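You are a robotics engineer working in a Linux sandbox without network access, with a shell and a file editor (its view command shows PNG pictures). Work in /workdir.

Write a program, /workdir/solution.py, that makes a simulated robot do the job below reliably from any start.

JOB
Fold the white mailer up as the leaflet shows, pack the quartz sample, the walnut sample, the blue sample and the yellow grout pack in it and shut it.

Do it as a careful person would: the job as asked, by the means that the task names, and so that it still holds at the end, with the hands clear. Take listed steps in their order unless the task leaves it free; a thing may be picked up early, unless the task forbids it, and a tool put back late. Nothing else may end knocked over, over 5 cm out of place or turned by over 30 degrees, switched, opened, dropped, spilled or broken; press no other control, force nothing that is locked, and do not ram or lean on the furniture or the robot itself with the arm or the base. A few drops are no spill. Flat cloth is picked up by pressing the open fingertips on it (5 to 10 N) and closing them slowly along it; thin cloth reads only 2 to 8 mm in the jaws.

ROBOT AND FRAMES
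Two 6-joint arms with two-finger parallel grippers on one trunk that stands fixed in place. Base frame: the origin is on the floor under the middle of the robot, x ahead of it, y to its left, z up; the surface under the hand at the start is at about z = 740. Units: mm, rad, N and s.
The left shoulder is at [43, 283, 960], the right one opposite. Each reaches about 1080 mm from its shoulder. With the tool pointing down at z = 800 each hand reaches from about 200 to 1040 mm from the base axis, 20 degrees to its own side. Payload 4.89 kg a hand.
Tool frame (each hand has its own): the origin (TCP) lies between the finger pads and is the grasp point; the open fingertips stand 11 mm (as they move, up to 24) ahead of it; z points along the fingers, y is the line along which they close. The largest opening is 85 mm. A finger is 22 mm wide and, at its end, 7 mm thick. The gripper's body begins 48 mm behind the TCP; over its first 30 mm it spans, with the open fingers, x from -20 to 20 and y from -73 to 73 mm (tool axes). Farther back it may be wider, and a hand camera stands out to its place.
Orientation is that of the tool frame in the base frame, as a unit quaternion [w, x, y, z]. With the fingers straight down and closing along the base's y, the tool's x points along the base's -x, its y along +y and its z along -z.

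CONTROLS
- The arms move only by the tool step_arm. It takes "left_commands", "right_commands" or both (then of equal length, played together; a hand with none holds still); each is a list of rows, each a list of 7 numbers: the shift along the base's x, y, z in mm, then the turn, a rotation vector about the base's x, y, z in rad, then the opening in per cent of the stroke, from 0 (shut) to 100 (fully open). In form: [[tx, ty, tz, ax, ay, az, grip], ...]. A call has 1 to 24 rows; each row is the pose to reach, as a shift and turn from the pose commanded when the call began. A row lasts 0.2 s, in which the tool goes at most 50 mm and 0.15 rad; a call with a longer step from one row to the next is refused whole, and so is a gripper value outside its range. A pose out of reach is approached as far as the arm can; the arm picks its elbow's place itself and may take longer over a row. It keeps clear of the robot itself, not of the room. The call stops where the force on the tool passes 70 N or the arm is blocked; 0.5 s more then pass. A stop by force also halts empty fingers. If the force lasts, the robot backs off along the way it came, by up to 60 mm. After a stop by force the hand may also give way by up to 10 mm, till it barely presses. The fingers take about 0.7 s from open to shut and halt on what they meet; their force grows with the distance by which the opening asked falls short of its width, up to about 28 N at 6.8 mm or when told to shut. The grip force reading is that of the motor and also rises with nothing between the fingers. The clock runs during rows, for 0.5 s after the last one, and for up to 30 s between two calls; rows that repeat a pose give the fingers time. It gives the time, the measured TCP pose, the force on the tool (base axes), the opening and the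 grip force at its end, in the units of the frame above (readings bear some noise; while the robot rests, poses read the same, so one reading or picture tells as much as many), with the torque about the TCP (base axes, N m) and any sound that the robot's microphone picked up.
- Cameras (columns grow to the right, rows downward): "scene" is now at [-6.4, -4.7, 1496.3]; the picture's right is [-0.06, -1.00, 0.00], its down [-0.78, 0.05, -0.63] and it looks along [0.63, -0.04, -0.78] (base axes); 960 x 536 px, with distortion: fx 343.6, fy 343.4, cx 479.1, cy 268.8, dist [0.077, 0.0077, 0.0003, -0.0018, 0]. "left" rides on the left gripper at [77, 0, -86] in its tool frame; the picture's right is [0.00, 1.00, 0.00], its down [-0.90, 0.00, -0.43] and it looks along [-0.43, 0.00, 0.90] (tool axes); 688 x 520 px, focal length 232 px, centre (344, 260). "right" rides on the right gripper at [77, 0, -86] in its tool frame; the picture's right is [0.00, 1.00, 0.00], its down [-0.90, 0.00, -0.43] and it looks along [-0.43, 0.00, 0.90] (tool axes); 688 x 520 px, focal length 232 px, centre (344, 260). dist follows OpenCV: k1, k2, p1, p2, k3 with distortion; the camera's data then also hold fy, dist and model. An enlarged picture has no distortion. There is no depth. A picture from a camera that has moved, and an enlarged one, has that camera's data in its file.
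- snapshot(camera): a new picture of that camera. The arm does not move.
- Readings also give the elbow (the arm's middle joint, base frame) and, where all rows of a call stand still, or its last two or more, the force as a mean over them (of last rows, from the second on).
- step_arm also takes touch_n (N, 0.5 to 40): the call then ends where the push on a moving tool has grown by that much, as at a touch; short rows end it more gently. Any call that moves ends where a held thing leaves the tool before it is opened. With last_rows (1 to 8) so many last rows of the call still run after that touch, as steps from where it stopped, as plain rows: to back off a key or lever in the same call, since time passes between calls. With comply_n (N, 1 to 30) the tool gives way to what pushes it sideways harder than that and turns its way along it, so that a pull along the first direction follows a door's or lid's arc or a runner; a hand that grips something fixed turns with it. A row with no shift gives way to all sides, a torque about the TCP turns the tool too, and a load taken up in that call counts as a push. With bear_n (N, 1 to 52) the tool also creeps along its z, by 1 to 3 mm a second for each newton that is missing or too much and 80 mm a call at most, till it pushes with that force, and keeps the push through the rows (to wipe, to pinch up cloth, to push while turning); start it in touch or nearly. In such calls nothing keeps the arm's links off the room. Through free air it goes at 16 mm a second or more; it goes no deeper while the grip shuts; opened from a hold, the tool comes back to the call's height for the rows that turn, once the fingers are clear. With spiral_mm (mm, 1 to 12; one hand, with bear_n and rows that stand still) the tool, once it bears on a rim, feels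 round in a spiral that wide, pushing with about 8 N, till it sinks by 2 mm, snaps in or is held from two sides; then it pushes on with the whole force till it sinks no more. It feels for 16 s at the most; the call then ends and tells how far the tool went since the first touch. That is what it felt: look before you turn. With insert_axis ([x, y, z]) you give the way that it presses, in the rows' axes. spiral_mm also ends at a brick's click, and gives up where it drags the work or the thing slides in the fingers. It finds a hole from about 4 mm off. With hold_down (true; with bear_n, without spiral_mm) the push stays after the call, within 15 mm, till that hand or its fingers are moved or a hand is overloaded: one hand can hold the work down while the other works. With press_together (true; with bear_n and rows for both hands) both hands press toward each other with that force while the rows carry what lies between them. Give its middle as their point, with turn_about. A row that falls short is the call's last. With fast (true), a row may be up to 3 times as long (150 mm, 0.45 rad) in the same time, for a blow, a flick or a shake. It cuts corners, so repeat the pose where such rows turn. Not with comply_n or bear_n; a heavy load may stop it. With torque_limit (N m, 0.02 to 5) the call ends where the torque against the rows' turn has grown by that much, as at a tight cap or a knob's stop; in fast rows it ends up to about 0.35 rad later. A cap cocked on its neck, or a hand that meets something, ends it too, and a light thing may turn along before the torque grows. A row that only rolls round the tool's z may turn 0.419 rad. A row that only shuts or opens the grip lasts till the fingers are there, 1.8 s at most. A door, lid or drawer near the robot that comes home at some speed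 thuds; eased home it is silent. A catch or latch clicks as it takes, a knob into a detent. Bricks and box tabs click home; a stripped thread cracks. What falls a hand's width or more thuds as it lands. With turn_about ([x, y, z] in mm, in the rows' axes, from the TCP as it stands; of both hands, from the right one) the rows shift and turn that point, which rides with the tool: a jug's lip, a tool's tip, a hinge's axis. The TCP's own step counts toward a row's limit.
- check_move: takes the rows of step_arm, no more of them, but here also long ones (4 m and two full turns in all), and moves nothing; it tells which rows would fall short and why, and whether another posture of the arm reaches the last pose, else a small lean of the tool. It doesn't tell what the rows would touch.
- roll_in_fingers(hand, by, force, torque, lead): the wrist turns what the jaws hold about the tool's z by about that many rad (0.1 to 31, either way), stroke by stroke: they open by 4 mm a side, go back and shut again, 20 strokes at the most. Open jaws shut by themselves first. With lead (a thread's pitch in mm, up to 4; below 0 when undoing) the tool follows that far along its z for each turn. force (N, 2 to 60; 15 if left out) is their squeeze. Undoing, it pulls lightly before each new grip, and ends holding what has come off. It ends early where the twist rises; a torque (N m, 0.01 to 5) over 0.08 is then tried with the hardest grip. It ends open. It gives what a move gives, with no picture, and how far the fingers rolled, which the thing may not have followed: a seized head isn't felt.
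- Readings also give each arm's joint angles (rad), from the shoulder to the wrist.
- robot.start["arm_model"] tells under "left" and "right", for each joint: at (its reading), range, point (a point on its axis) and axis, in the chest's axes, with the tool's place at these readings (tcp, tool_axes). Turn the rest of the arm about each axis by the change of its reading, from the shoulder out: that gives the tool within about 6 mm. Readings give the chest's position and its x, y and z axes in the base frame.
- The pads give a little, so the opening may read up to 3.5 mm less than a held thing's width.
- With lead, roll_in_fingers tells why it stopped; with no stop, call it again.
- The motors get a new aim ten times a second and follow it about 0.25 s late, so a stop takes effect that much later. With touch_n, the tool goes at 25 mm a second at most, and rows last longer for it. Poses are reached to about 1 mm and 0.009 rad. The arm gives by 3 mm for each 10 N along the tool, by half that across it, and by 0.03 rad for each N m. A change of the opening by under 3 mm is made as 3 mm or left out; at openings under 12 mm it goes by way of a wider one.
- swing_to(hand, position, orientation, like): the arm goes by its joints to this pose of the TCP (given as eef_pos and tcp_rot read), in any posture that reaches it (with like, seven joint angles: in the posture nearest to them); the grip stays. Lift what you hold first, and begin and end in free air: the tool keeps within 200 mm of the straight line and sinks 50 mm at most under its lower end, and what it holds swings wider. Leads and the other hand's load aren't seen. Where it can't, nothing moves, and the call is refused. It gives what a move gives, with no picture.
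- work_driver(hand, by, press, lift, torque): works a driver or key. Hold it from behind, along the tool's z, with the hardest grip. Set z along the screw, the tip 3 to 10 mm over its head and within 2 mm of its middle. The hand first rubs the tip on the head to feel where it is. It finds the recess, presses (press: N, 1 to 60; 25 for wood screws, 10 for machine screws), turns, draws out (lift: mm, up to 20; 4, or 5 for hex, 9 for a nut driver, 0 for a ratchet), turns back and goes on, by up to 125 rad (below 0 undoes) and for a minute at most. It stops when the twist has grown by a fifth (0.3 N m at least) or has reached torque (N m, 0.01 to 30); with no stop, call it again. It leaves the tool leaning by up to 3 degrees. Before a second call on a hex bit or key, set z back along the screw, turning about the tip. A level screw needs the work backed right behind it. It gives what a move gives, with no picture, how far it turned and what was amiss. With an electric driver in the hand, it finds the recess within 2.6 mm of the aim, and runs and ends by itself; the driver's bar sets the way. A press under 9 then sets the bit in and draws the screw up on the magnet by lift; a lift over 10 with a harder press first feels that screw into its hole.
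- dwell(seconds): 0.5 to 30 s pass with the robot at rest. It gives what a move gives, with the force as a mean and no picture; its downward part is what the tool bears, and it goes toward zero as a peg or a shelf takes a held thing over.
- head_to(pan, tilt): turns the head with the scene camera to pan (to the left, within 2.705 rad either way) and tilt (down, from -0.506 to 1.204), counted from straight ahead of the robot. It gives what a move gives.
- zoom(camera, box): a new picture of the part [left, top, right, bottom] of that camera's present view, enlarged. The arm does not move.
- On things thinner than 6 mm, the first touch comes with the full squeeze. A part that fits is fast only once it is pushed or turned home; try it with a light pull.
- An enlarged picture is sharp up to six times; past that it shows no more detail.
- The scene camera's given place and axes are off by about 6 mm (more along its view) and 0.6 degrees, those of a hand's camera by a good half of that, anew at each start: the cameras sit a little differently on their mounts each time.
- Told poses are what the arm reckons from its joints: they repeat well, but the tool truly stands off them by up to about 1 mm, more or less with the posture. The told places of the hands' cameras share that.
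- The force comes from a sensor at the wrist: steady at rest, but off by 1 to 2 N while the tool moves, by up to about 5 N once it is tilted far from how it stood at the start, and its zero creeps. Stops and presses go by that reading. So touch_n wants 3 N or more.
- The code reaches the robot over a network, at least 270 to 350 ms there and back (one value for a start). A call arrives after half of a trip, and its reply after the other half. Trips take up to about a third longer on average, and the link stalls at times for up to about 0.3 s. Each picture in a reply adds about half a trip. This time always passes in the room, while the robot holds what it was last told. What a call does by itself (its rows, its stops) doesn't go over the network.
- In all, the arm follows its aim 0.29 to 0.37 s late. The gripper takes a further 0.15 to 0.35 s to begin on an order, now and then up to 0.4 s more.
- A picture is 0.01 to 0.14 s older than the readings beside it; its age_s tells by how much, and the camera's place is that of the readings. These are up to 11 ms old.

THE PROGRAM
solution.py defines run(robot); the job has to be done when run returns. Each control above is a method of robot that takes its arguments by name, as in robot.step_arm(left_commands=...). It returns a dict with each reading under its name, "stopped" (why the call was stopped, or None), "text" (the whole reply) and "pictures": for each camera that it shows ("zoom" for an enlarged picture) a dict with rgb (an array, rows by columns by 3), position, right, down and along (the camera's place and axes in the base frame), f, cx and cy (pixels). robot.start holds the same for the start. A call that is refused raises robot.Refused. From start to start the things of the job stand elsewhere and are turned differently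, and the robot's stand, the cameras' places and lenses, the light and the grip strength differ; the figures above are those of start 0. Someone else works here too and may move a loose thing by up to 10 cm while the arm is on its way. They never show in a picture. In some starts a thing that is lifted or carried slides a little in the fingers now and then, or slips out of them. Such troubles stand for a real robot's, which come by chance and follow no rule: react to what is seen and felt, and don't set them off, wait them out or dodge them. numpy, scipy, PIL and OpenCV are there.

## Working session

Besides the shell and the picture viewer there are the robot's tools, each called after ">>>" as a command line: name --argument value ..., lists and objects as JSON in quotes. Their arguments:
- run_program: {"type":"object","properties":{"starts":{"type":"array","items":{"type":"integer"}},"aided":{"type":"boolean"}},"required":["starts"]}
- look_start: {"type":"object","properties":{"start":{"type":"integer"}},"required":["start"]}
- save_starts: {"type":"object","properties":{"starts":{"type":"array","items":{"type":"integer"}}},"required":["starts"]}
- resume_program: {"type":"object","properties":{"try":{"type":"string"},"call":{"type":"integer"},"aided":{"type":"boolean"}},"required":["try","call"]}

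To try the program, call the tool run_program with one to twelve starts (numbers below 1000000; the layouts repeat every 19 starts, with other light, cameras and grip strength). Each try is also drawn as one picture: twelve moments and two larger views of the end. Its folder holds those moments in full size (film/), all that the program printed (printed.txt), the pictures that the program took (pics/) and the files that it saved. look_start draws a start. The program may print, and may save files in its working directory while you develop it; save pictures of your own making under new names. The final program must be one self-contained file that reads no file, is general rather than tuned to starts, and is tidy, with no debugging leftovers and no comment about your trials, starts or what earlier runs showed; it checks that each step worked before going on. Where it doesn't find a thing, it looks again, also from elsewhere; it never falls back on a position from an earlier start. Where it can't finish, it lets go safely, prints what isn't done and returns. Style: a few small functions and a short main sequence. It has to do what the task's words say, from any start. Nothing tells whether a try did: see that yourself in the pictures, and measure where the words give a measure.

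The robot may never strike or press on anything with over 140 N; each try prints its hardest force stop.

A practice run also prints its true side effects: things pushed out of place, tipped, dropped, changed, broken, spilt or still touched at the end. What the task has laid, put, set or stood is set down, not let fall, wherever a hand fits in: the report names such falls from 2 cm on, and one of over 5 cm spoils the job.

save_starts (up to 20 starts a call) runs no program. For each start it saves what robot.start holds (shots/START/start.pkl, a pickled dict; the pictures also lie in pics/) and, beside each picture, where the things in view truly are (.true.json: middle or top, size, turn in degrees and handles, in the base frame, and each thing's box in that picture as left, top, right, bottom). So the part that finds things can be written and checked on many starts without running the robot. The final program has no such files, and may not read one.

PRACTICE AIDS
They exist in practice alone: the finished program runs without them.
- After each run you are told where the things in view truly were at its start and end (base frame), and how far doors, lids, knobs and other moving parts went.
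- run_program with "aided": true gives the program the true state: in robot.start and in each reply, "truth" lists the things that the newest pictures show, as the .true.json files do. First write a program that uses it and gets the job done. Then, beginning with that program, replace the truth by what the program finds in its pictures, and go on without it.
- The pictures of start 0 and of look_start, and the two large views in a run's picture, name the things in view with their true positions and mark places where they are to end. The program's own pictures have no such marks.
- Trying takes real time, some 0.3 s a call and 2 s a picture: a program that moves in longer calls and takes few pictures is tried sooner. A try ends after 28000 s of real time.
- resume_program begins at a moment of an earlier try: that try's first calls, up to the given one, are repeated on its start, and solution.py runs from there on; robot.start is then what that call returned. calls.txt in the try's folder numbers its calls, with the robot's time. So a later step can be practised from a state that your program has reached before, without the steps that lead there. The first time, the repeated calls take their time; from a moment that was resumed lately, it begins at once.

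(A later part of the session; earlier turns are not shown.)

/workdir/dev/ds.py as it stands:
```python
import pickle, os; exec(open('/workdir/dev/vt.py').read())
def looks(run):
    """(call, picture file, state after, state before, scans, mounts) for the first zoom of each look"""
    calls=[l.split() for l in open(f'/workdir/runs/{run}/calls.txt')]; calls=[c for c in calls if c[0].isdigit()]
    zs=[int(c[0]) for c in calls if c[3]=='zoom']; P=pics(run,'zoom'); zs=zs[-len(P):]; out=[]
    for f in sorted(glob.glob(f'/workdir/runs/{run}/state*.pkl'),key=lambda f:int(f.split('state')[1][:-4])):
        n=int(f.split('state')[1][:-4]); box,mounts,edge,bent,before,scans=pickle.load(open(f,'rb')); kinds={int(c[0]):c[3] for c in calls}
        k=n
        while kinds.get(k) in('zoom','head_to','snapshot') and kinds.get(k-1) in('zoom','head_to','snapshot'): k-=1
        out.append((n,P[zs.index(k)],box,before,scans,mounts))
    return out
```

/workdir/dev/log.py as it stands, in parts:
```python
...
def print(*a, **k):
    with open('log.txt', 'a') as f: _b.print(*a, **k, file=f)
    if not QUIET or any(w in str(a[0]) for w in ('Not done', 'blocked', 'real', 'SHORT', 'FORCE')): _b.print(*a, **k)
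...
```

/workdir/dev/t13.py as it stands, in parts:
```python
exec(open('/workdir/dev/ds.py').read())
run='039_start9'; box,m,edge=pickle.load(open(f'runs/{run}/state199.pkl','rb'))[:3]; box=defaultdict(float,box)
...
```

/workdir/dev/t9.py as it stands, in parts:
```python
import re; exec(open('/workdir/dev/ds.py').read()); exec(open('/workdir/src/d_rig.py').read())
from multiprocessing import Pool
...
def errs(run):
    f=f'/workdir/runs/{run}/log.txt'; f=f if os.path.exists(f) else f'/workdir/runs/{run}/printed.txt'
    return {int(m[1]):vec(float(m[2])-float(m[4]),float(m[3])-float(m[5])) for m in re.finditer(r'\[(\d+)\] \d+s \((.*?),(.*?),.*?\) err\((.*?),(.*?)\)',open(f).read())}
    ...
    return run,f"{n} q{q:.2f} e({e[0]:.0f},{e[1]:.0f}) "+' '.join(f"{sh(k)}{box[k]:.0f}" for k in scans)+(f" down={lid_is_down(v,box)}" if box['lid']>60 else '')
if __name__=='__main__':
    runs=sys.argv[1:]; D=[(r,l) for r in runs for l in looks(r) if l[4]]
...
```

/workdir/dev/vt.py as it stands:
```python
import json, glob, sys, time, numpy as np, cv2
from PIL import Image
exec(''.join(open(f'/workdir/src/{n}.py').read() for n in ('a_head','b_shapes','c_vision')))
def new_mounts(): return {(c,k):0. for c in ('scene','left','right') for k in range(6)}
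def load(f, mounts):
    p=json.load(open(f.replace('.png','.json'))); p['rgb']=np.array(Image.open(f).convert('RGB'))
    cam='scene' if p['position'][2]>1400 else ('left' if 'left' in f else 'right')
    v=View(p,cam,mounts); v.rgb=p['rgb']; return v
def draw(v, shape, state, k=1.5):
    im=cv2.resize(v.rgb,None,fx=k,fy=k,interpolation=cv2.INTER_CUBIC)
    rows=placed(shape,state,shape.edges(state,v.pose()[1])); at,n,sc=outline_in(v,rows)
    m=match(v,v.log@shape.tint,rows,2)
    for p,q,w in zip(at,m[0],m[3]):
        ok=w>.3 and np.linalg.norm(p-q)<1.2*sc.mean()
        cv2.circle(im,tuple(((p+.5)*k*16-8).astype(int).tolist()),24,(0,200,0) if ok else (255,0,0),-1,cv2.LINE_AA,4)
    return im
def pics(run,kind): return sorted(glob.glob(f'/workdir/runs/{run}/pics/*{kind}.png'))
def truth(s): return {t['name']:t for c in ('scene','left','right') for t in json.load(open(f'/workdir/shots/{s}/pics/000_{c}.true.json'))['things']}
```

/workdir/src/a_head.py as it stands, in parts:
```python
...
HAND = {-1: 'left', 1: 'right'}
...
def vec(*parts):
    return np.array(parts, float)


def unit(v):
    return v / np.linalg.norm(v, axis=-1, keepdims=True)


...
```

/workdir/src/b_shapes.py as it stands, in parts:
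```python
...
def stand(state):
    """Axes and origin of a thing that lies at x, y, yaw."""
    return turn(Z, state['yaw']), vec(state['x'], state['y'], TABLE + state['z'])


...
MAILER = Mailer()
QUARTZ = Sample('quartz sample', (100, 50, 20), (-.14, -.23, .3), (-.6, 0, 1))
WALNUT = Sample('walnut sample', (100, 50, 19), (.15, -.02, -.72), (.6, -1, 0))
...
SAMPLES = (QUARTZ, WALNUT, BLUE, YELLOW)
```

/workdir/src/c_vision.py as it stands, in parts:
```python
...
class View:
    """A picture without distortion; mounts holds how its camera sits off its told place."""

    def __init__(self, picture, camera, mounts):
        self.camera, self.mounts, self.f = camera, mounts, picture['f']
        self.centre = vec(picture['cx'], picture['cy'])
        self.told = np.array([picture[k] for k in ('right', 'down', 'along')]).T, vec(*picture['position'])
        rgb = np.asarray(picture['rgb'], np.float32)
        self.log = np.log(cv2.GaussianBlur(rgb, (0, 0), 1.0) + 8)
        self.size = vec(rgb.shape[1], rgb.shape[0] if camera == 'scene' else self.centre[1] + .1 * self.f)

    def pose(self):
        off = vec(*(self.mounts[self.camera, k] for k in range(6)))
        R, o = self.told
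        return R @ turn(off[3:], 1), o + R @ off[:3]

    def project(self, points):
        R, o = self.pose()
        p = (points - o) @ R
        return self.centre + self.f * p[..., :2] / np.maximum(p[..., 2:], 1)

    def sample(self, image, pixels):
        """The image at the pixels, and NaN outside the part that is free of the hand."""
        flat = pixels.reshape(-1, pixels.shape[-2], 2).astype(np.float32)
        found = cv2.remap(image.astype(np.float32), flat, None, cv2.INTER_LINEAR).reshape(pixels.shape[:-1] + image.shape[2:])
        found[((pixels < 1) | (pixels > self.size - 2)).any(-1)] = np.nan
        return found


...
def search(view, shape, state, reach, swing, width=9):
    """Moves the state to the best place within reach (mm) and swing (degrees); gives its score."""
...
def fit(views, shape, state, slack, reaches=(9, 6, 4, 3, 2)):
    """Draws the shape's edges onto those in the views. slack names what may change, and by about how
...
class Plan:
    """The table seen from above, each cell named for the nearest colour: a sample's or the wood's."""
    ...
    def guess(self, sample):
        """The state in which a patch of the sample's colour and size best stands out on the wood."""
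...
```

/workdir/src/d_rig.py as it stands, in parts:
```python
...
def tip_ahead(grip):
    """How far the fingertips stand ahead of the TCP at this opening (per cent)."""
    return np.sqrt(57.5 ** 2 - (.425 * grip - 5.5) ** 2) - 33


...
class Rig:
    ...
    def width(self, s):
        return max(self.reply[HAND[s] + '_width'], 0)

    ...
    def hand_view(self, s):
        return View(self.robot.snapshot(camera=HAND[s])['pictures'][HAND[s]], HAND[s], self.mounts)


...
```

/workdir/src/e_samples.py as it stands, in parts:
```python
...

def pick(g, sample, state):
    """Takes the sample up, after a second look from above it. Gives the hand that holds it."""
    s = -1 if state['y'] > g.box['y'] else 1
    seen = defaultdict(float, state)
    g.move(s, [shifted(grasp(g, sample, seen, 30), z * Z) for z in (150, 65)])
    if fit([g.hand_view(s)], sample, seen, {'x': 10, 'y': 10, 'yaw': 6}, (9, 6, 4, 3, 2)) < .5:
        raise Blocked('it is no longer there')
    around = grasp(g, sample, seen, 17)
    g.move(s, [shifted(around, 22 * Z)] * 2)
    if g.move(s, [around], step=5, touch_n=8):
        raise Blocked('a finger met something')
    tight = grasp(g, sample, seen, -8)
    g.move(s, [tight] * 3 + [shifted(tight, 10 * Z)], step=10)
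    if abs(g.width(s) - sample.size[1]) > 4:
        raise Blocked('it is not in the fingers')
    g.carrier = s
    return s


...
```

View /tmp/a.png

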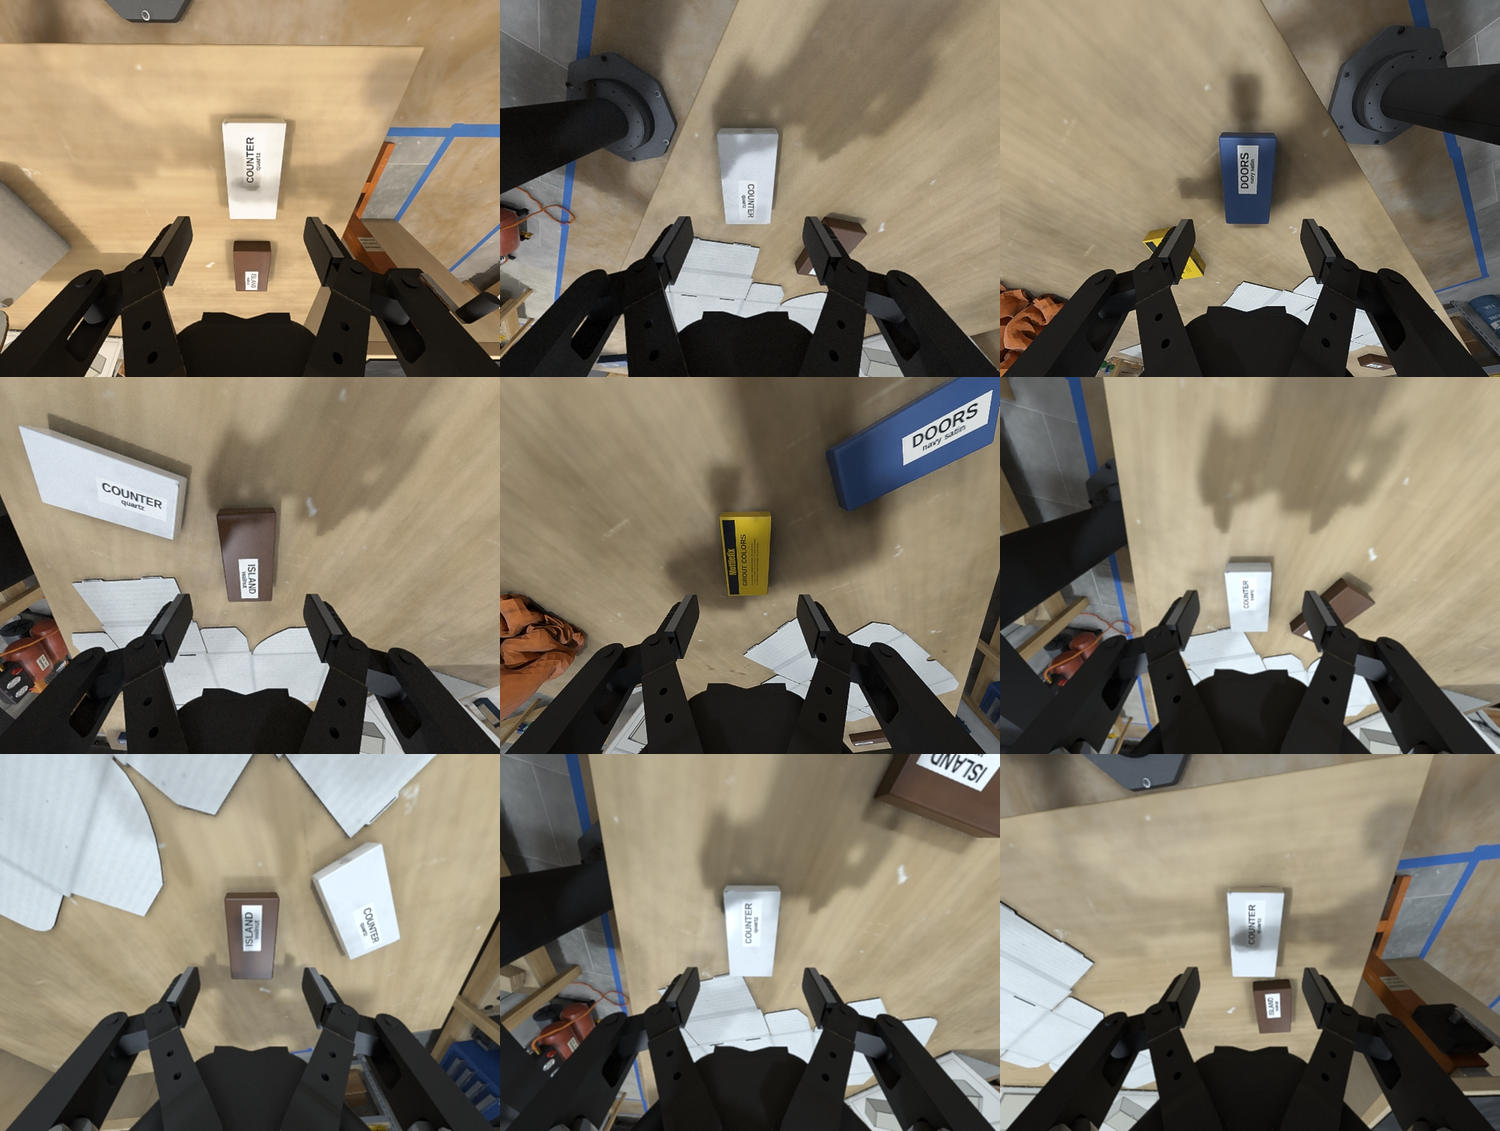

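```bash
cd /workdir; python3 - <<'E'
import re
def sub(f,a,b,n=1):
    s=open(f).read(); assert s.count(a)>=1,(f,a); open(f,'w').write(s.replace(a,b) if n==0 else s.replace(a,b,n))
sub('src/b_shapes.py',"(-.14, -.23, .3), (-.6, 0, 1))","(-.14, -.23, .3), (-1, 0, 1))")
sub('src/c_vision.py','''    """A picture without distortion; mounts holds how its camera sits off its told place."""

    def __init__(self, picture, camera, mounts):''','''    """A picture without distortion; mounts holds how its camera sits off its told place. Only so much
    of its height is free of the hand."""

    def __init__(self, picture, camera, mounts, free=1.):''')
sub('src/c_vision.py',"vec(rgb.shape[1], rgb.shape[0] if camera == 'scene' else self.centre[1] + .1 * self.f)","vec(rgb.shape[1], rgb.shape[0] * free)")
sub('src/d_rig.py',"""        return View(self.robot.snapshot(camera=HAND[s])['pictures'][HAND[s]], HAND[s], self.mounts)""","""        picture = self.robot.snapshot(camera=HAND[s])['pictures'][HAND[s]]
        return View(picture, HAND[s], self.mounts, .75 if self.width(s) > 60 else .545)""")
sub('dev/vt.py',"def load(f, mounts):","def load(f, mounts, free=.545):")
sub('dev/vt.py',"v=View(p,cam,mounts)","v=View(p,cam,mounts,1. if cam=='scene' else free)")
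E
cat > dev/t14.py <<'E'
import re; exec(open('/workdir/dev/ds.py').read()); exec(open('/workdir/src/d_rig.py').read())
exec(open('/workdir/src/e_samples.py').read())
from multiprocessing import Pool
def picks(run):
    f=f'/workdir/runs/{run}/log.txt'; f=f if os.path.exists(f) else f'/workdir/runs/{run}/printed.txt'
    names=re.findall(r'> pick (\w+)',open(f).read()); P=sorted(pics(run,'left')+pics(run,'right'),key=lambda f:f.split('/')[-1])[6:]
    m=pickle.load(open(sorted(glob.glob(f'/workdir/runs/{run}/state*.pkl'))[0],'rb'))[1]
    return [(run,[k for k in SAMPLES if k.name.startswith(n)][0],p,m) for n,p in zip(names,P)]
def one(a):
    run,k,f,m=a; v=load(f,m,.75); R,o=v.told; y=R[:,0]; z=.9*R[:,2]-.43*R[:,1]; z=unit(z); x=np.cross(y,z)
    tip=o-77*x+(86+tip_ahead((k.size[1]+30)/.85))*z; st=defaultdict(float,x=tip[0],y=tip[1],yaw=np.degrees(np.arctan2(x[1],x[0]))); s0=dict(st)
    t=time.time(); q=close_look(v,k,st); d=stand(defaultdict(float,s0))[0].T@vec(st['x']-s0['x'],st['y']-s0['y'],0)
    im=draw(v,k,st,1)[130:350,260:430].copy(); txt=f"{run[2]}:{run[9:]} {q:.2f} {d[0]:.0f},{d[1]:.0f},{st['yaw']-s0['yaw']:.0f}"; cv2.putText(im,txt,(2,14),0,.42,(0,0,255),1)
    return k.name[0],txt,im,time.time()-t
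if __name__=='__main__':
    D=[p for r in sys.argv[1:] for p in picks(r)]
    with Pool(2) as p: R=p.map(one,D)
    R.sort(key=lambda r:r[0])
    for c in 'qwby': print(c,' | '.join(r[1] for r in R if r[0]==c))
    print(np.mean([r[3] for r in R])); ims=[r[2] for r in R]; ims+=[0*ims[0]]*(-len(ims)%11)
    Image.fromarray(np.vstack([np.hstack(ims[i:i+11]) for i in range(0,len(ims),11)])).save('/tmp/a.png')
E
python3 - <<'E'
def sub(f,a,b,n=1):
    s=open(f).read(); assert s.count(a)>=1,(f,a); open(f,'w').write(s.replace(a,b,n))
sub('/workdir/src/e_samples.py','''def pick(g, sample, state):''','''def close_look(view, sample, state):
    """Corrects the sample's state by a view from above it. Gives the share of its edges that show."""
    search(view, sample, state, 24, 12, 3)
    return fit([view], sample, state, {'x': 10, 'y': 10, 'yaw': 6}, (5, 4, 3, 2))


def pick(g, sample, state):''')
sub('/workdir/src/e_samples.py',"if fit([g.hand_view(s)], sample, seen, {'x': 10, 'y': 10, 'yaw': 6}, (9, 6, 4, 3, 2)) < .5:","if close_look(g.hand_view(s), sample, seen) < .7:")
E
python3 dev/t14.py $(ls runs | grep -E "^03[79]")
```

```text
q 7:18 0.99 1,-2,-0 | 7:2 1.00 0,-5,6 | 7:2 0.84 17,-2,-0 | 7:4 0.95 4,-5,-1 | 9:0 0.84 4,-3,0 | 9:1 1.00 3,1,-0 | 9:10 0.98 4,-3,-1 | 9:12 0.96 -1,-4,-0 | 9:6 0.48 -24,3,1 | 9:6 0.92 4,-0,-0 | 9:6 0.87 -3,-3,-0 | 9:7 1.00 -0,-0,-0 | 9:9 0.80 -3,-4,-0 | 9:9 0.82 8,-5,-0
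w 7:18 0.66 1,-3,-1 | 7:18 0.49 4,-3,-0 | 7:2 0.83 4,-1,-1 | 7:2 0.69 2,-3,0 | 7:4 0.50 0,-5,-0 | 7:4 0.51 4,-6,-0 | 9:0 0.67 -3,-3,-1 | 9:1 0.66 4,-0,1 | 9:10 0.70 0,-3,2 | 9:11 0.50 1,-3,-1 | 9:11 0.58 3,-4,-0 | 9:12 0.74 -1,-2,1 | 9:14 0.73 1,-2,1 | 9:3 0.51 2,-6,0 | 9:6 0.67 -4,-1,1 | 9:7 0.61 -2,1,1 | 9:8 0.65 2,-1,-0 | 9:9 0.52 5,-5,-1 | 9:9 0.59 3,-6,-0
b 7:18 0.60 1,3,-1 | 7:18 0.56 2,3,-0 | 7:2 0.55 1,4,-0 | 7:4 0.49 6,1,2 | 7:4 0.57 2,-0,1 | 9:1 0.62 5,-0,-0 | 9:12 0.57 9,2,1 | 9:12 0.47 9,3,1 | 9:14 0.50 3,3,-0 | 9:3 0.57 -0,3,-1 | 9:5 0.66 4,-1,-1 | 9:7 0.68 3,3,-1 | 9:8 0.59 4,-0,-3 | 9:9 0.58 2,1,-2
y 7:18 0.83 -4,-1,-0 | 7:18 0.74 4,1,-0 | 7:2 0.92 4,2,0 | 7:4 0.89 2,1,-0 | 7:4 0.98 1,3,1 | 9:1 0.93 7,1,1 | 9:11 0.80 1,-1,1 | 9:12 0.96 2,2,0 | 9:12 0.89 7,5,1 | 9:14 0.93 -0,2,-1 | 9:3 0.82 -2,1,2 | 9:5 0.90 -3,0,1 | 9:6 0.89 0,1,0 | 9:7 0.73 -5,-0,4 | 9:8 0.39 -22,29,-5 | 9:8 0.93 -1,6,0 | 9:9 0.66 9,1,0
0.13561783730983734
```

View /tmp/a.png

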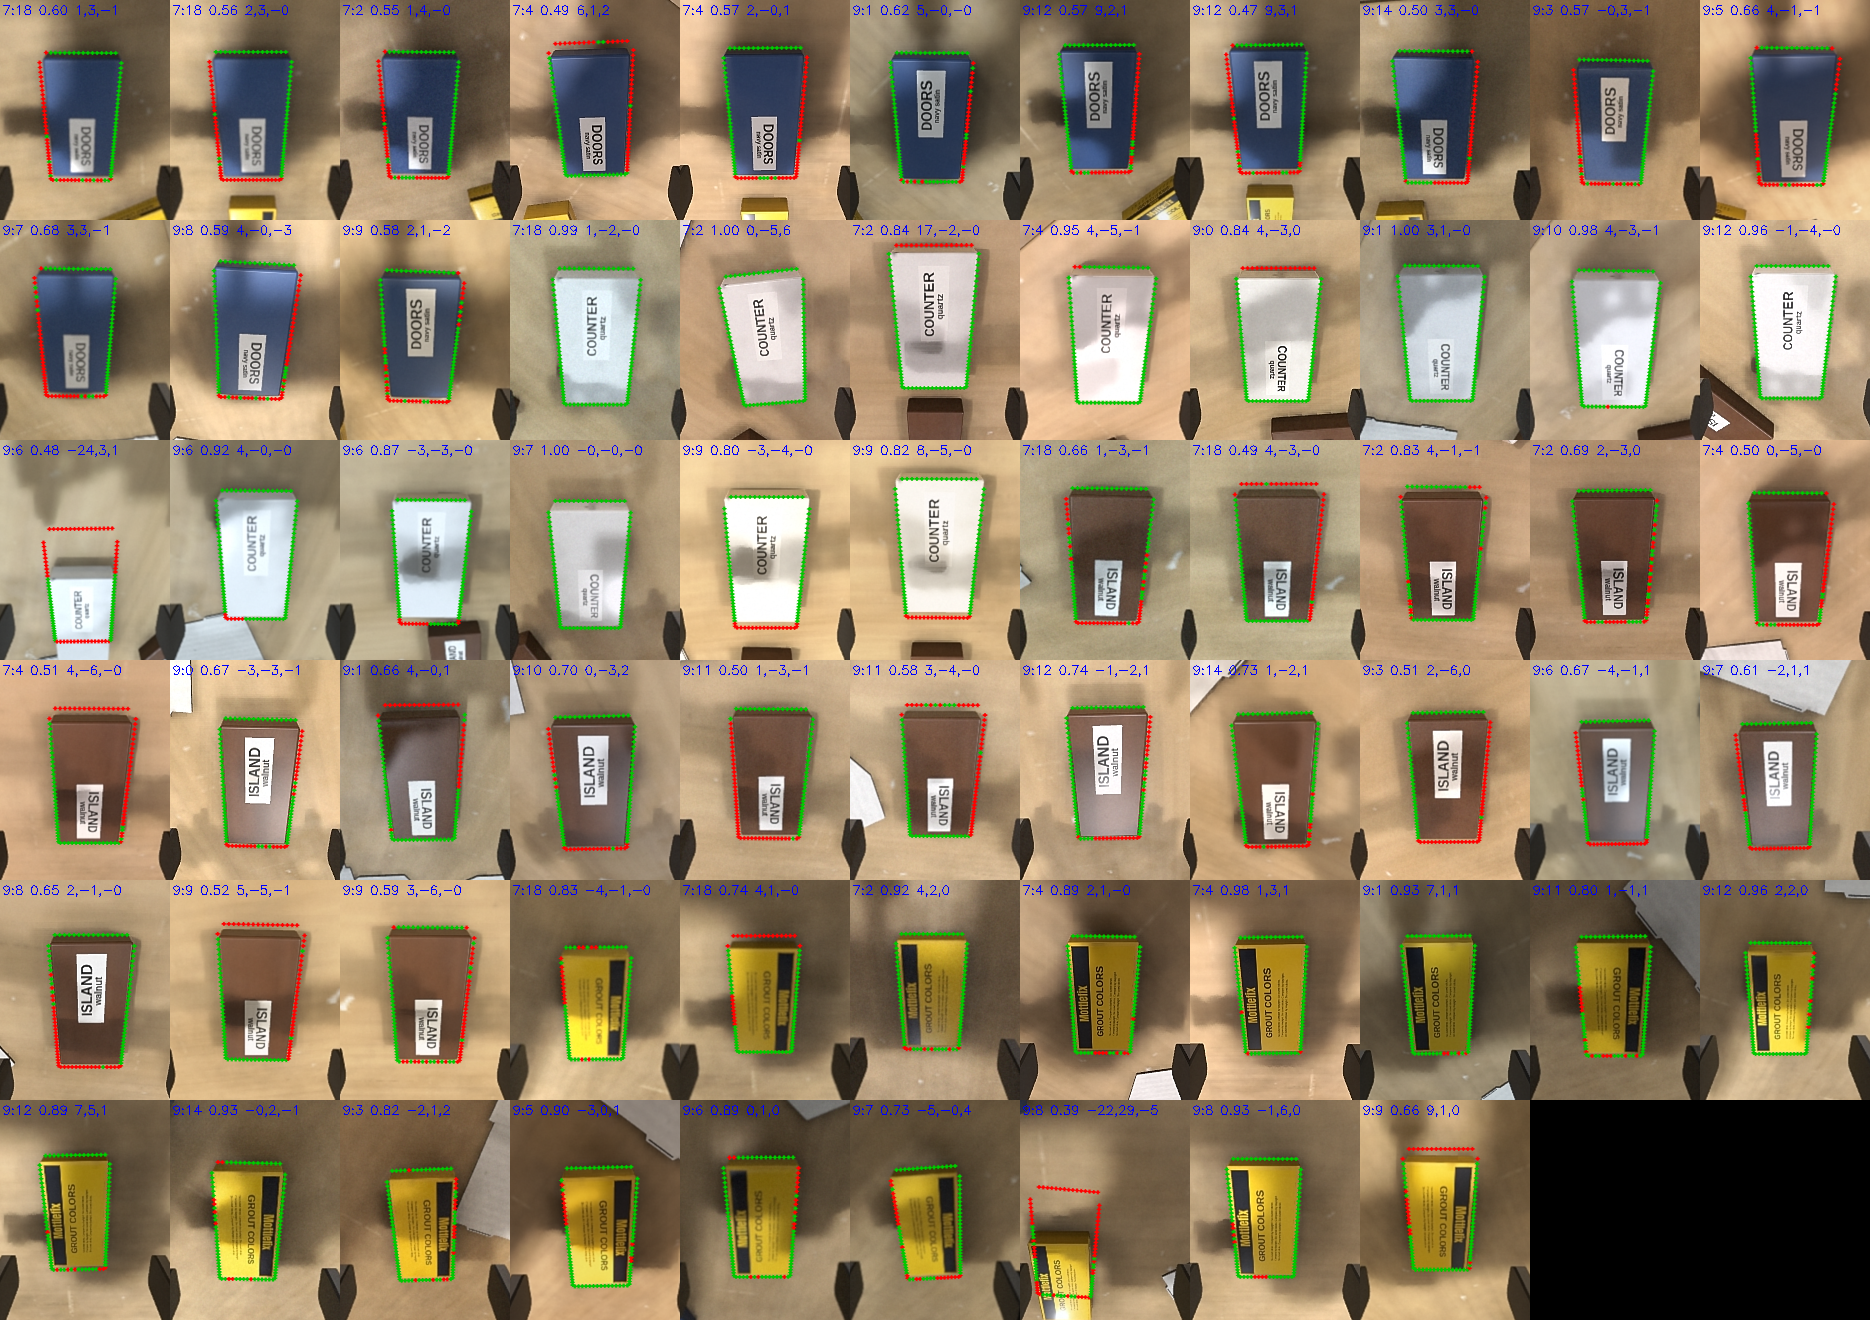

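```bash
cd /workdir; cat > dev/sub.py <<'E'
def sub(f,a,b,n=1):
    f='/workdir/src/'+f+'.py' if '/' not in f else f
    s=open(f).read(); assert s.count(a)>=1,(f,a); open(f,'w').write(s.replace(a,b,n))
E
python3 - <<'E'
exec(open('/workdir/dev/sub.py').read())
sub('e_samples','''    """Corrects the sample's state by a view from above it. Gives the share of its edges that show."""
    search(view, sample, state, 24, 12, 3)
    return fit([view], sample, state, {'x': 10, 'y': 10, 'yaw': 6}, (5, 4, 3, 2))
''','''    """Corrects the sample's state by a view from above it. Gives how well its outline shows."""
    score = search(view, sample, state, 24, 12, 4)
    fit([view], sample, state, {'x': 10, 'y': 10, 'yaw': 6}, (6, 5, 5))
    return score
''')
E
python3 dev/t14.py $(ls runs | grep -E "^03[79]")
```

```text
q 7:18 0.93 1,-2,-0 | 7:2 0.96 1,-5,6 | 7:2 0.91 13,-2,-0 | 7:4 0.90 4,-5,-1 | 9:0 0.92 4,-2,-0 | 9:1 0.91 3,1,-0 | 9:10 0.94 4,-3,-1 | 9:12 0.94 -0,-4,-0 | 9:6 0.49 -24,3,1 | 9:6 0.87 4,-0,-0 | 9:6 0.89 -3,-3,-0 | 9:7 0.95 0,-0,-0 | 9:9 0.90 4,-4,-0 | 9:9 0.90 8,-5,-0
w 7:18 0.91 1,-3,-2 | 7:18 0.89 1,-3,-0 | 7:2 0.90 4,-1,-0 | 7:2 0.90 2,-2,0 | 7:4 0.89 1,-4,-0 | 7:4 0.90 -0,-5,-0 | 9:0 0.65 -3,-2,-1 | 9:1 0.81 1,0,1 | 9:10 0.81 0,-3,1 | 9:11 0.93 5,-5,-0 | 9:11 0.91 -1,-4,-0 | 9:12 0.58 -1,-2,1 | 9:14 0.91 1,-2,0 | 9:3 0.88 3,-5,0 | 9:6 0.66 -4,-1,1 | 9:7 0.56 -2,0,0 | 9:8 0.94 2,-1,0 | 9:9 0.89 5,-5,-1 | 9:9 0.92 3,-5,-1
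b 7:18 0.98 6,2,1 | 7:18 0.98 2,1,1 | 7:2 0.99 6,2,1 | 7:4 0.99 2,2,2 | 7:4 1.00 2,0,1 | 9:1 1.00 5,0,-0 | 9:12 0.97 9,3,1 | 9:12 0.98 14,3,0 | 9:14 0.99 3,4,-0 | 9:3 0.99 -0,1,-1 | 9:5 1.00 4,-2,0 | 9:7 0.99 4,2,-1 | 9:8 0.99 4,0,-3 | 9:9 0.99 2,1,-1
y 7:18 0.97 -4,-1,2 | 7:18 0.97 0,1,-0 | 7:2 0.89 5,2,0 | 7:4 0.98 4,1,-0 | 7:4 0.98 1,3,1 | 9:1 0.99 8,1,1 | 9:11 0.97 1,-1,1 | 9:12 0.97 2,2,0 | 9:12 0.99 7,5,1 | 9:14 0.96 -0,2,-1 | 9:3 0.99 1,1,3 | 9:5 0.95 -0,1,2 | 9:6 0.97 1,1,-0 | 9:7 0.96 -4,-0,4 | 9:8 0.43 -22,30,-3 | 9:8 0.98 -1,6,1 | 9:9 0.95 4,2,-1
0.07750211656093597
```

```bash
cd /workdir; for t in "(.3, -1, .3)" "(.2, -1, .4)" "(0, -1, .5)" "(0, -1, .3)"; do sed -i -E "s/^(WALNUT = .*-\.72\), ).*\)$/\1$t)/" src/b_shapes.py; grep ^WALNUT src/b_shapes.py; python3 dev/t14.py $(ls runs | grep -E "^03[79]") | grep ^w; done
```

```text
WALNUT = Sample('walnut sample', (100, 50, 19), (.15, -.02, -.72), (.3, -1, .3))
w 7:18 0.89 2,-3,-1 | 7:18 0.87 1,-2,-0 | 7:2 0.89 4,-1,-0 | 7:2 0.88 3,-2,-0 | 7:4 0.86 4,-4,0 | 7:4 0.87 0,-5,-1 | 9:0 0.72 -3,-2,-1 | 9:1 0.81 4,-0,1 | 9:10 0.85 0,-3,1 | 9:11 0.91 4,-5,-0 | 9:11 0.88 -1,-4,-0 | 9:12 0.64 -1,-2,1 | 9:14 0.89 4,-2,0 | 9:3 0.85 3,-5,0 | 9:6 0.72 -4,-1,1 | 9:7 0.65 -2,0,0 | 9:8 0.92 2,-1,0 | 9:9 0.86 5,-5,-1 | 9:9 0.89 3,-5,-1
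WALNUT = Sample('walnut sample', (100, 50, 19), (.15, -.02, -.72), (.2, -1, .4))
w 7:18 0.88 2,-3,-1 | 7:18 0.86 1,-3,-0 | 7:2 0.88 4,-1,-0 | 7:2 0.87 3,-2,-0 | 7:4 0.85 4,-4,0 | 7:4 0.86 0,-5,-1 | 9:0 0.73 -3,-2,-1 | 9:1 0.82 4,-1,1 | 9:10 0.85 1,-3,1 | 9:11 0.90 5,-5,-0 | 9:11 0.87 -1,-4,-0 | 9:12 0.67 -1,-2,1 | 9:14 0.88 4,-2,0 | 9:3 0.84 3,-5,0 | 9:6 0.74 -3,-1,1 | 9:7 0.68 -2,0,0 | 9:8 0.91 2,-1,0 | 9:9 0.85 5,-5,-1 | 9:9 0.88 3,-5,-1
WALNUT = Sample('walnut sample', (100, 50, 19), (.15, -.02, -.72), (0, -1, .5))
w 7:18 0.91 3,-3,-1 | 7:18 0.90 1,-3,-0 | 7:2 0.91 4,-1,-0 | 7:2 0.91 3,-2,-0 | 7:4 0.88 4,-4,0 | 7:4 0.88 0,-5,-1 | 9:0 0.80 -3,-2,-1 | 9:1 0.87 4,-1,1 | 9:10 0.90 1,-3,1 | 9:11 0.93 4,-5,-1 | 9:11 0.90 -1,-4,-1 | 9:12 0.74 -1,-2,1 | 9:14 0.91 1,-2,-0 | 9:3 0.87 3,-5,0 | 9:6 0.79 -3,-1,1 | 9:7 0.76 -2,0,0 | 9:8 0.93 2,-1,0 | 9:9 0.88 5,-5,-1 | 9:9 0.90 3,-5,-0
WALNUT = Sample('walnut sample', (100, 50, 19), (.15, -.02, -.72), (0, -1, .3))
w 7:18 0.96 2,-3,-1 | 7:18 0.95 1,-3,-0 | 7:2 0.96 4,-1,0 | 7:2 0.96 3,-2,-0 | 7:4 0.95 1,-4,-0 | 7:4 0.94 0,-5,-0 | 9:0 0.83 -3,-2,-1 | 9:1 0.92 4,-1,1 | 9:10 0.95 1,-3,1 | 9:11 0.98 4,-5,-1 | 9:11 0.96 -1,-4,-1 | 9:12 0.75 -1,-2,1 | 9:14 0.97 1,-2,0 | 9:3 0.94 3,-5,0 | 9:6 0.82 -3,-1,0 | 9:7 0.77 -2,0,0 | 9:8 0.97 2,-1,-0 | 9:9 0.95 4,-5,-1 | 9:9 0.96 3,-5,-1
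```

```bash
cd /workdir; cat > dev/t15.py <<'E'
exec(open('/workdir/dev/t14.py').read().split("if __name__")[0])
def two(a):
    run,k,f,m=a; v=load(f,m,.75); R,o=v.told; y=R[:,0]; z=unit(.9*R[:,2]-.43*R[:,1]); x=np.cross(y,z)
    tip=o-77*x+(86+tip_ahead((k.size[1]+30)/.85))*z; st=defaultdict(float,x=tip[0],y=tip[1],yaw=np.degrees(np.arctan2(x[1],x[0])))
    if close_look(v,k,st)<.6: return k.name[0],'moved'
    n=int(f.split('/')[-1][:3]); S=sorted(glob.glob(f'/workdir/runs/{run}/state*.pkl'),key=lambda f:int(f.split('state')[1][:-4]))
    box,_,edge=pickle.load(open(S[0],'rb'))[:3]
    if n<100: t=truth(int(run.split('start')[1]))['white mailer']; box=dict(x=t['centre'][0],y=t['centre'][1],yaw=t['yaw'])
    else: box=[b for b in (pickle.load(open(s,'rb'))[0] for s in S) if not b.get(('wing',-1))][-1]
    sv=load([p for p in pics(run,'zoom') if p.split('/')[-1]<f.split('/')[-1]][-1],m); plan=Plan(sv,defaultdict(float,edge),defaultdict(float,box))
    sc,s2=plan.guess(k); q=far_look(sv,k,s2); d=stand(st)[0].T@vec(s2['x']-st['x'],s2['y']-st['y'],0)
    return k.name[0],f"{sc:.2f} {q:.2f} {d[0]:.0f},{d[1]:.0f},{(s2['yaw']-st['yaw']+90)%180-90:.0f}"
def far_look(view,sample,state):
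    return fit([view], sample, state, {'x': 15, 'y': 15, 'yaw': 10}, (12, 9, 6, 4, 3))
if sys.argv[1]=='c': far_look=close_look
if __name__=='__main__':
    D=[p for r in sys.argv[2:] for p in picks(r)]
    with Pool(2) as p: R=p.map(two,D)
    for c in 'qwby': print(c,' | '.join(r[1] for r in R if r[0]==c))
E
python3 dev/t15.py f $(ls runs | grep -E "^03[79]"); python3 dev/t15.py c $(ls runs | grep -E "^03[79]")
```

```text
multiprocessing.pool.RemoteTraceback: 
"""
Traceback (most recent call last):
  File "/workdir/dev/t15.py", line 11, in two
    sc,s2=plan.guess(k); q=far_look(sv,k,s2); d=stand(st)[0].T@vec(s2['x']-st['x'],s2['y']-st['y'],0)
          ~~~~~~~~~~^^^
  File "<string>", line 368, in guess
ValueError: tuple.index(x): x not in tuple
"""

The above exception was the direct cause of the following exception:

Traceback (most recent call last):
  File "/workdir/dev/t15.py", line 18, in <module>
    with Pool(2) as p: R=p.map(two,D)
                         ~~~~~^^^^^^^
ValueError: tuple.index(x): x not in tuple
multiprocessing.pool.RemoteTraceback: 
"""
Traceback (most recent call last):
  File "/workdir/dev/t15.py", line 11, in two
    sc,s2=plan.guess(k); q=far_look(sv,k,s2); d=stand(st)[0].T@vec(s2['x']-st['x'],s2['y']-st['y'],0)
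          ~~~~~~~~~~^^^
  File "<string>", line 368, in guess
ValueError: tuple.index(x): x not in tuple
"""

The above exception was the direct cause of the following exception:

Traceback (most recent call last):
  File "/workdir/dev/t15.py", line 18, in <module>
    with Pool(2) as p: R=p.map(two,D)
                         ~~~~~^^^^^^^
ValueError: tuple.index(x): x not in tuple
```

```bash
cd /workdir; sed -i 's/    run,k,f,m=a; v=load/    run,k,f,m=a; k=[s for s in SAMPLES if s.name==k.name][0]; v=load/' dev/t15.py; python3 dev/t15.py f $(ls runs | grep -E "^03[79]") 2>&1 | tail -4; python3 dev/t15.py c $(ls runs | grep -E "^03[79]") 2>&1 | tail -4
```

```text
q 0.99 1.00 -0,2,0 | 0.99 1.00 -1,2,-0 | 0.93 0.86 -0,2,0 | 0.97 0.99 -5,5,0 | 0.99 0.89 -3,1,-0 | 0.99 1.00 -4,0,0 | 0.99 1.00 -5,4,0 | 0.95 1.00 -1,3,0 | moved | 0.98 0.99 -3,-0,0 | 0.94 0.84 3,3,0 | 0.99 0.72 0,1,0 | 0.99 0.84 -4,4,0 | 1.00 0.85 1,4,0
w 0.75 0.67 -2,1,-0 | 0.80 0.89 0,2,0 | 0.76 0.94 -4,1,0 | 0.78 0.90 -4,2,0 | 0.71 0.81 -0,4,3 | 0.80 0.76 1,5,1 | 0.74 0.76 2,1,1 | 0.71 0.81 -4,1,0 | 0.72 0.68 0,2,-0 | 0.79 0.81 -4,4,1 | 0.78 0.90 0,4,0 | 0.74 0.80 2,2,-1 | 0.74 0.97 0,2,0 | 0.74 0.71 -3,3,1 | 0.74 0.73 4,1,-1 | 0.73 0.88 2,-0,-0 | 0.76 0.76 -2,2,1 | 0.79 0.77 -4,4,1 | 0.80 0.87 -3,5,1
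b 0.78 0.90 -7,-2,-1 | 0.80 0.76 -3,-1,-1 | 0.74 0.87 -7,-3,-1 | 0.74 0.74 -3,-1,-2 | 0.78 0.86 -3,-1,-1 | 0.72 0.82 -4,0,0 | 0.73 0.89 -3,-3,-1 | 0.74 0.85 -9,-4,0 | 0.73 0.82 -3,-3,0 | 0.78 0.97 1,-2,1 | 0.74 0.88 -3,1,-0 | 0.73 0.60 -3,-1,1 | 0.73 0.74 -3,-1,3 | 0.77 0.82 -4,-1,1
y 0.94 0.69 4,1,-2 | 0.77 0.97 -1,-1,0 | 1.00 0.96 -4,-2,0 | 0.97 0.70 -4,-1,0 | 0.92 0.84 -1,-2,-1 | 0.98 0.92 -7,-0,-1 | 0.78 0.99 -1,1,-1 | 0.86 0.84 4,-2,-0 | 0.92 0.81 -2,-5,-1 | 0.92 0.69 -1,-2,1 | 0.88 0.81 -1,-2,-2 | 0.88 0.70 0,0,-2 | 0.85 0.91 -0,-1,0 | 0.82 0.73 3,-1,-4 | moved | 0.90 0.89 0,-5,-1 | 0.65 0.96 -4,-2,1
q 0.99 0.92 -0,2,0 | 0.99 0.83 -1,2,0 | 0.93 0.83 -12,1,0 | 0.97 0.90 -5,5,0 | 0.99 0.88 -3,1,0 | 0.99 0.86 -3,0,0 | 0.99 0.88 -5,4,0 | 0.95 0.91 -1,3,0 | moved | 0.98 0.87 -3,-0,0 | 0.94 0.86 -7,3,0 | 0.99 0.77 0,1,0 | 0.99 0.81 -4,4,0 | 1.00 0.81 1,4,0
w 0.75 0.99 -2,1,-1 | 0.80 0.98 -2,2,0 | 0.76 0.90 -5,1,0 | 0.78 0.96 -3,3,1 | 0.71 0.96 0,3,2 | 0.80 0.93 0,6,0 | 0.74 0.98 1,1,0 | 0.71 0.98 -4,2,1 | 0.72 0.98 -0,2,-1 | 0.79 0.94 -5,4,1 | 0.78 0.94 -1,4,0 | 0.74 0.98 1,2,-1 | 0.74 0.93 1,1,2 | 0.74 0.98 -3,3,1 | 0.74 0.98 4,1,0 | 0.73 0.98 1,-0,-0 | 0.76 0.97 0,2,0 | 0.79 0.97 -4,4,1 | 0.80 0.96 -0,5,0
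b 0.78 1.00 -6,-2,-1 | 0.80 1.00 -1,-1,-1 | 0.74 0.99 -7,-3,-1 | 0.74 1.00 -3,-2,-1 | 0.78 1.00 -3,0,-0 | 0.72 1.00 -4,1,-1 | 0.73 1.00 1,-3,-1 | 0.74 1.00 -10,-5,0 | 0.73 1.00 -3,-3,0 | 0.78 1.00 1,-2,1 | 0.74 1.00 -3,2,-0 | 0.73 0.99 -2,-2,0 | 0.73 0.99 -4,-1,0 | 0.77 1.00 -4,-0,0
y 0.94 0.98 4,1,-1 | 0.77 0.99 -1,-1,0 | 1.00 0.99 -5,-2,0 | 0.97 0.97 -4,-1,0 | 0.92 0.99 1,-3,-1 | 0.98 0.99 -7,-0,-1 | 0.78 0.97 0,-4,-1 | 0.86 0.99 4,-2,0 | 0.92 0.98 -2,-5,-0 | 0.92 0.99 -1,-0,0 | 0.88 0.99 -5,-1,-1 | 0.88 0.99 0,-1,-0 | 0.85 0.99 1,-1,-0 | 0.82 0.97 4,-3,0 | moved | 0.90 0.96 0,-5,-1 | 0.65 0.99 -4,-2,0
```

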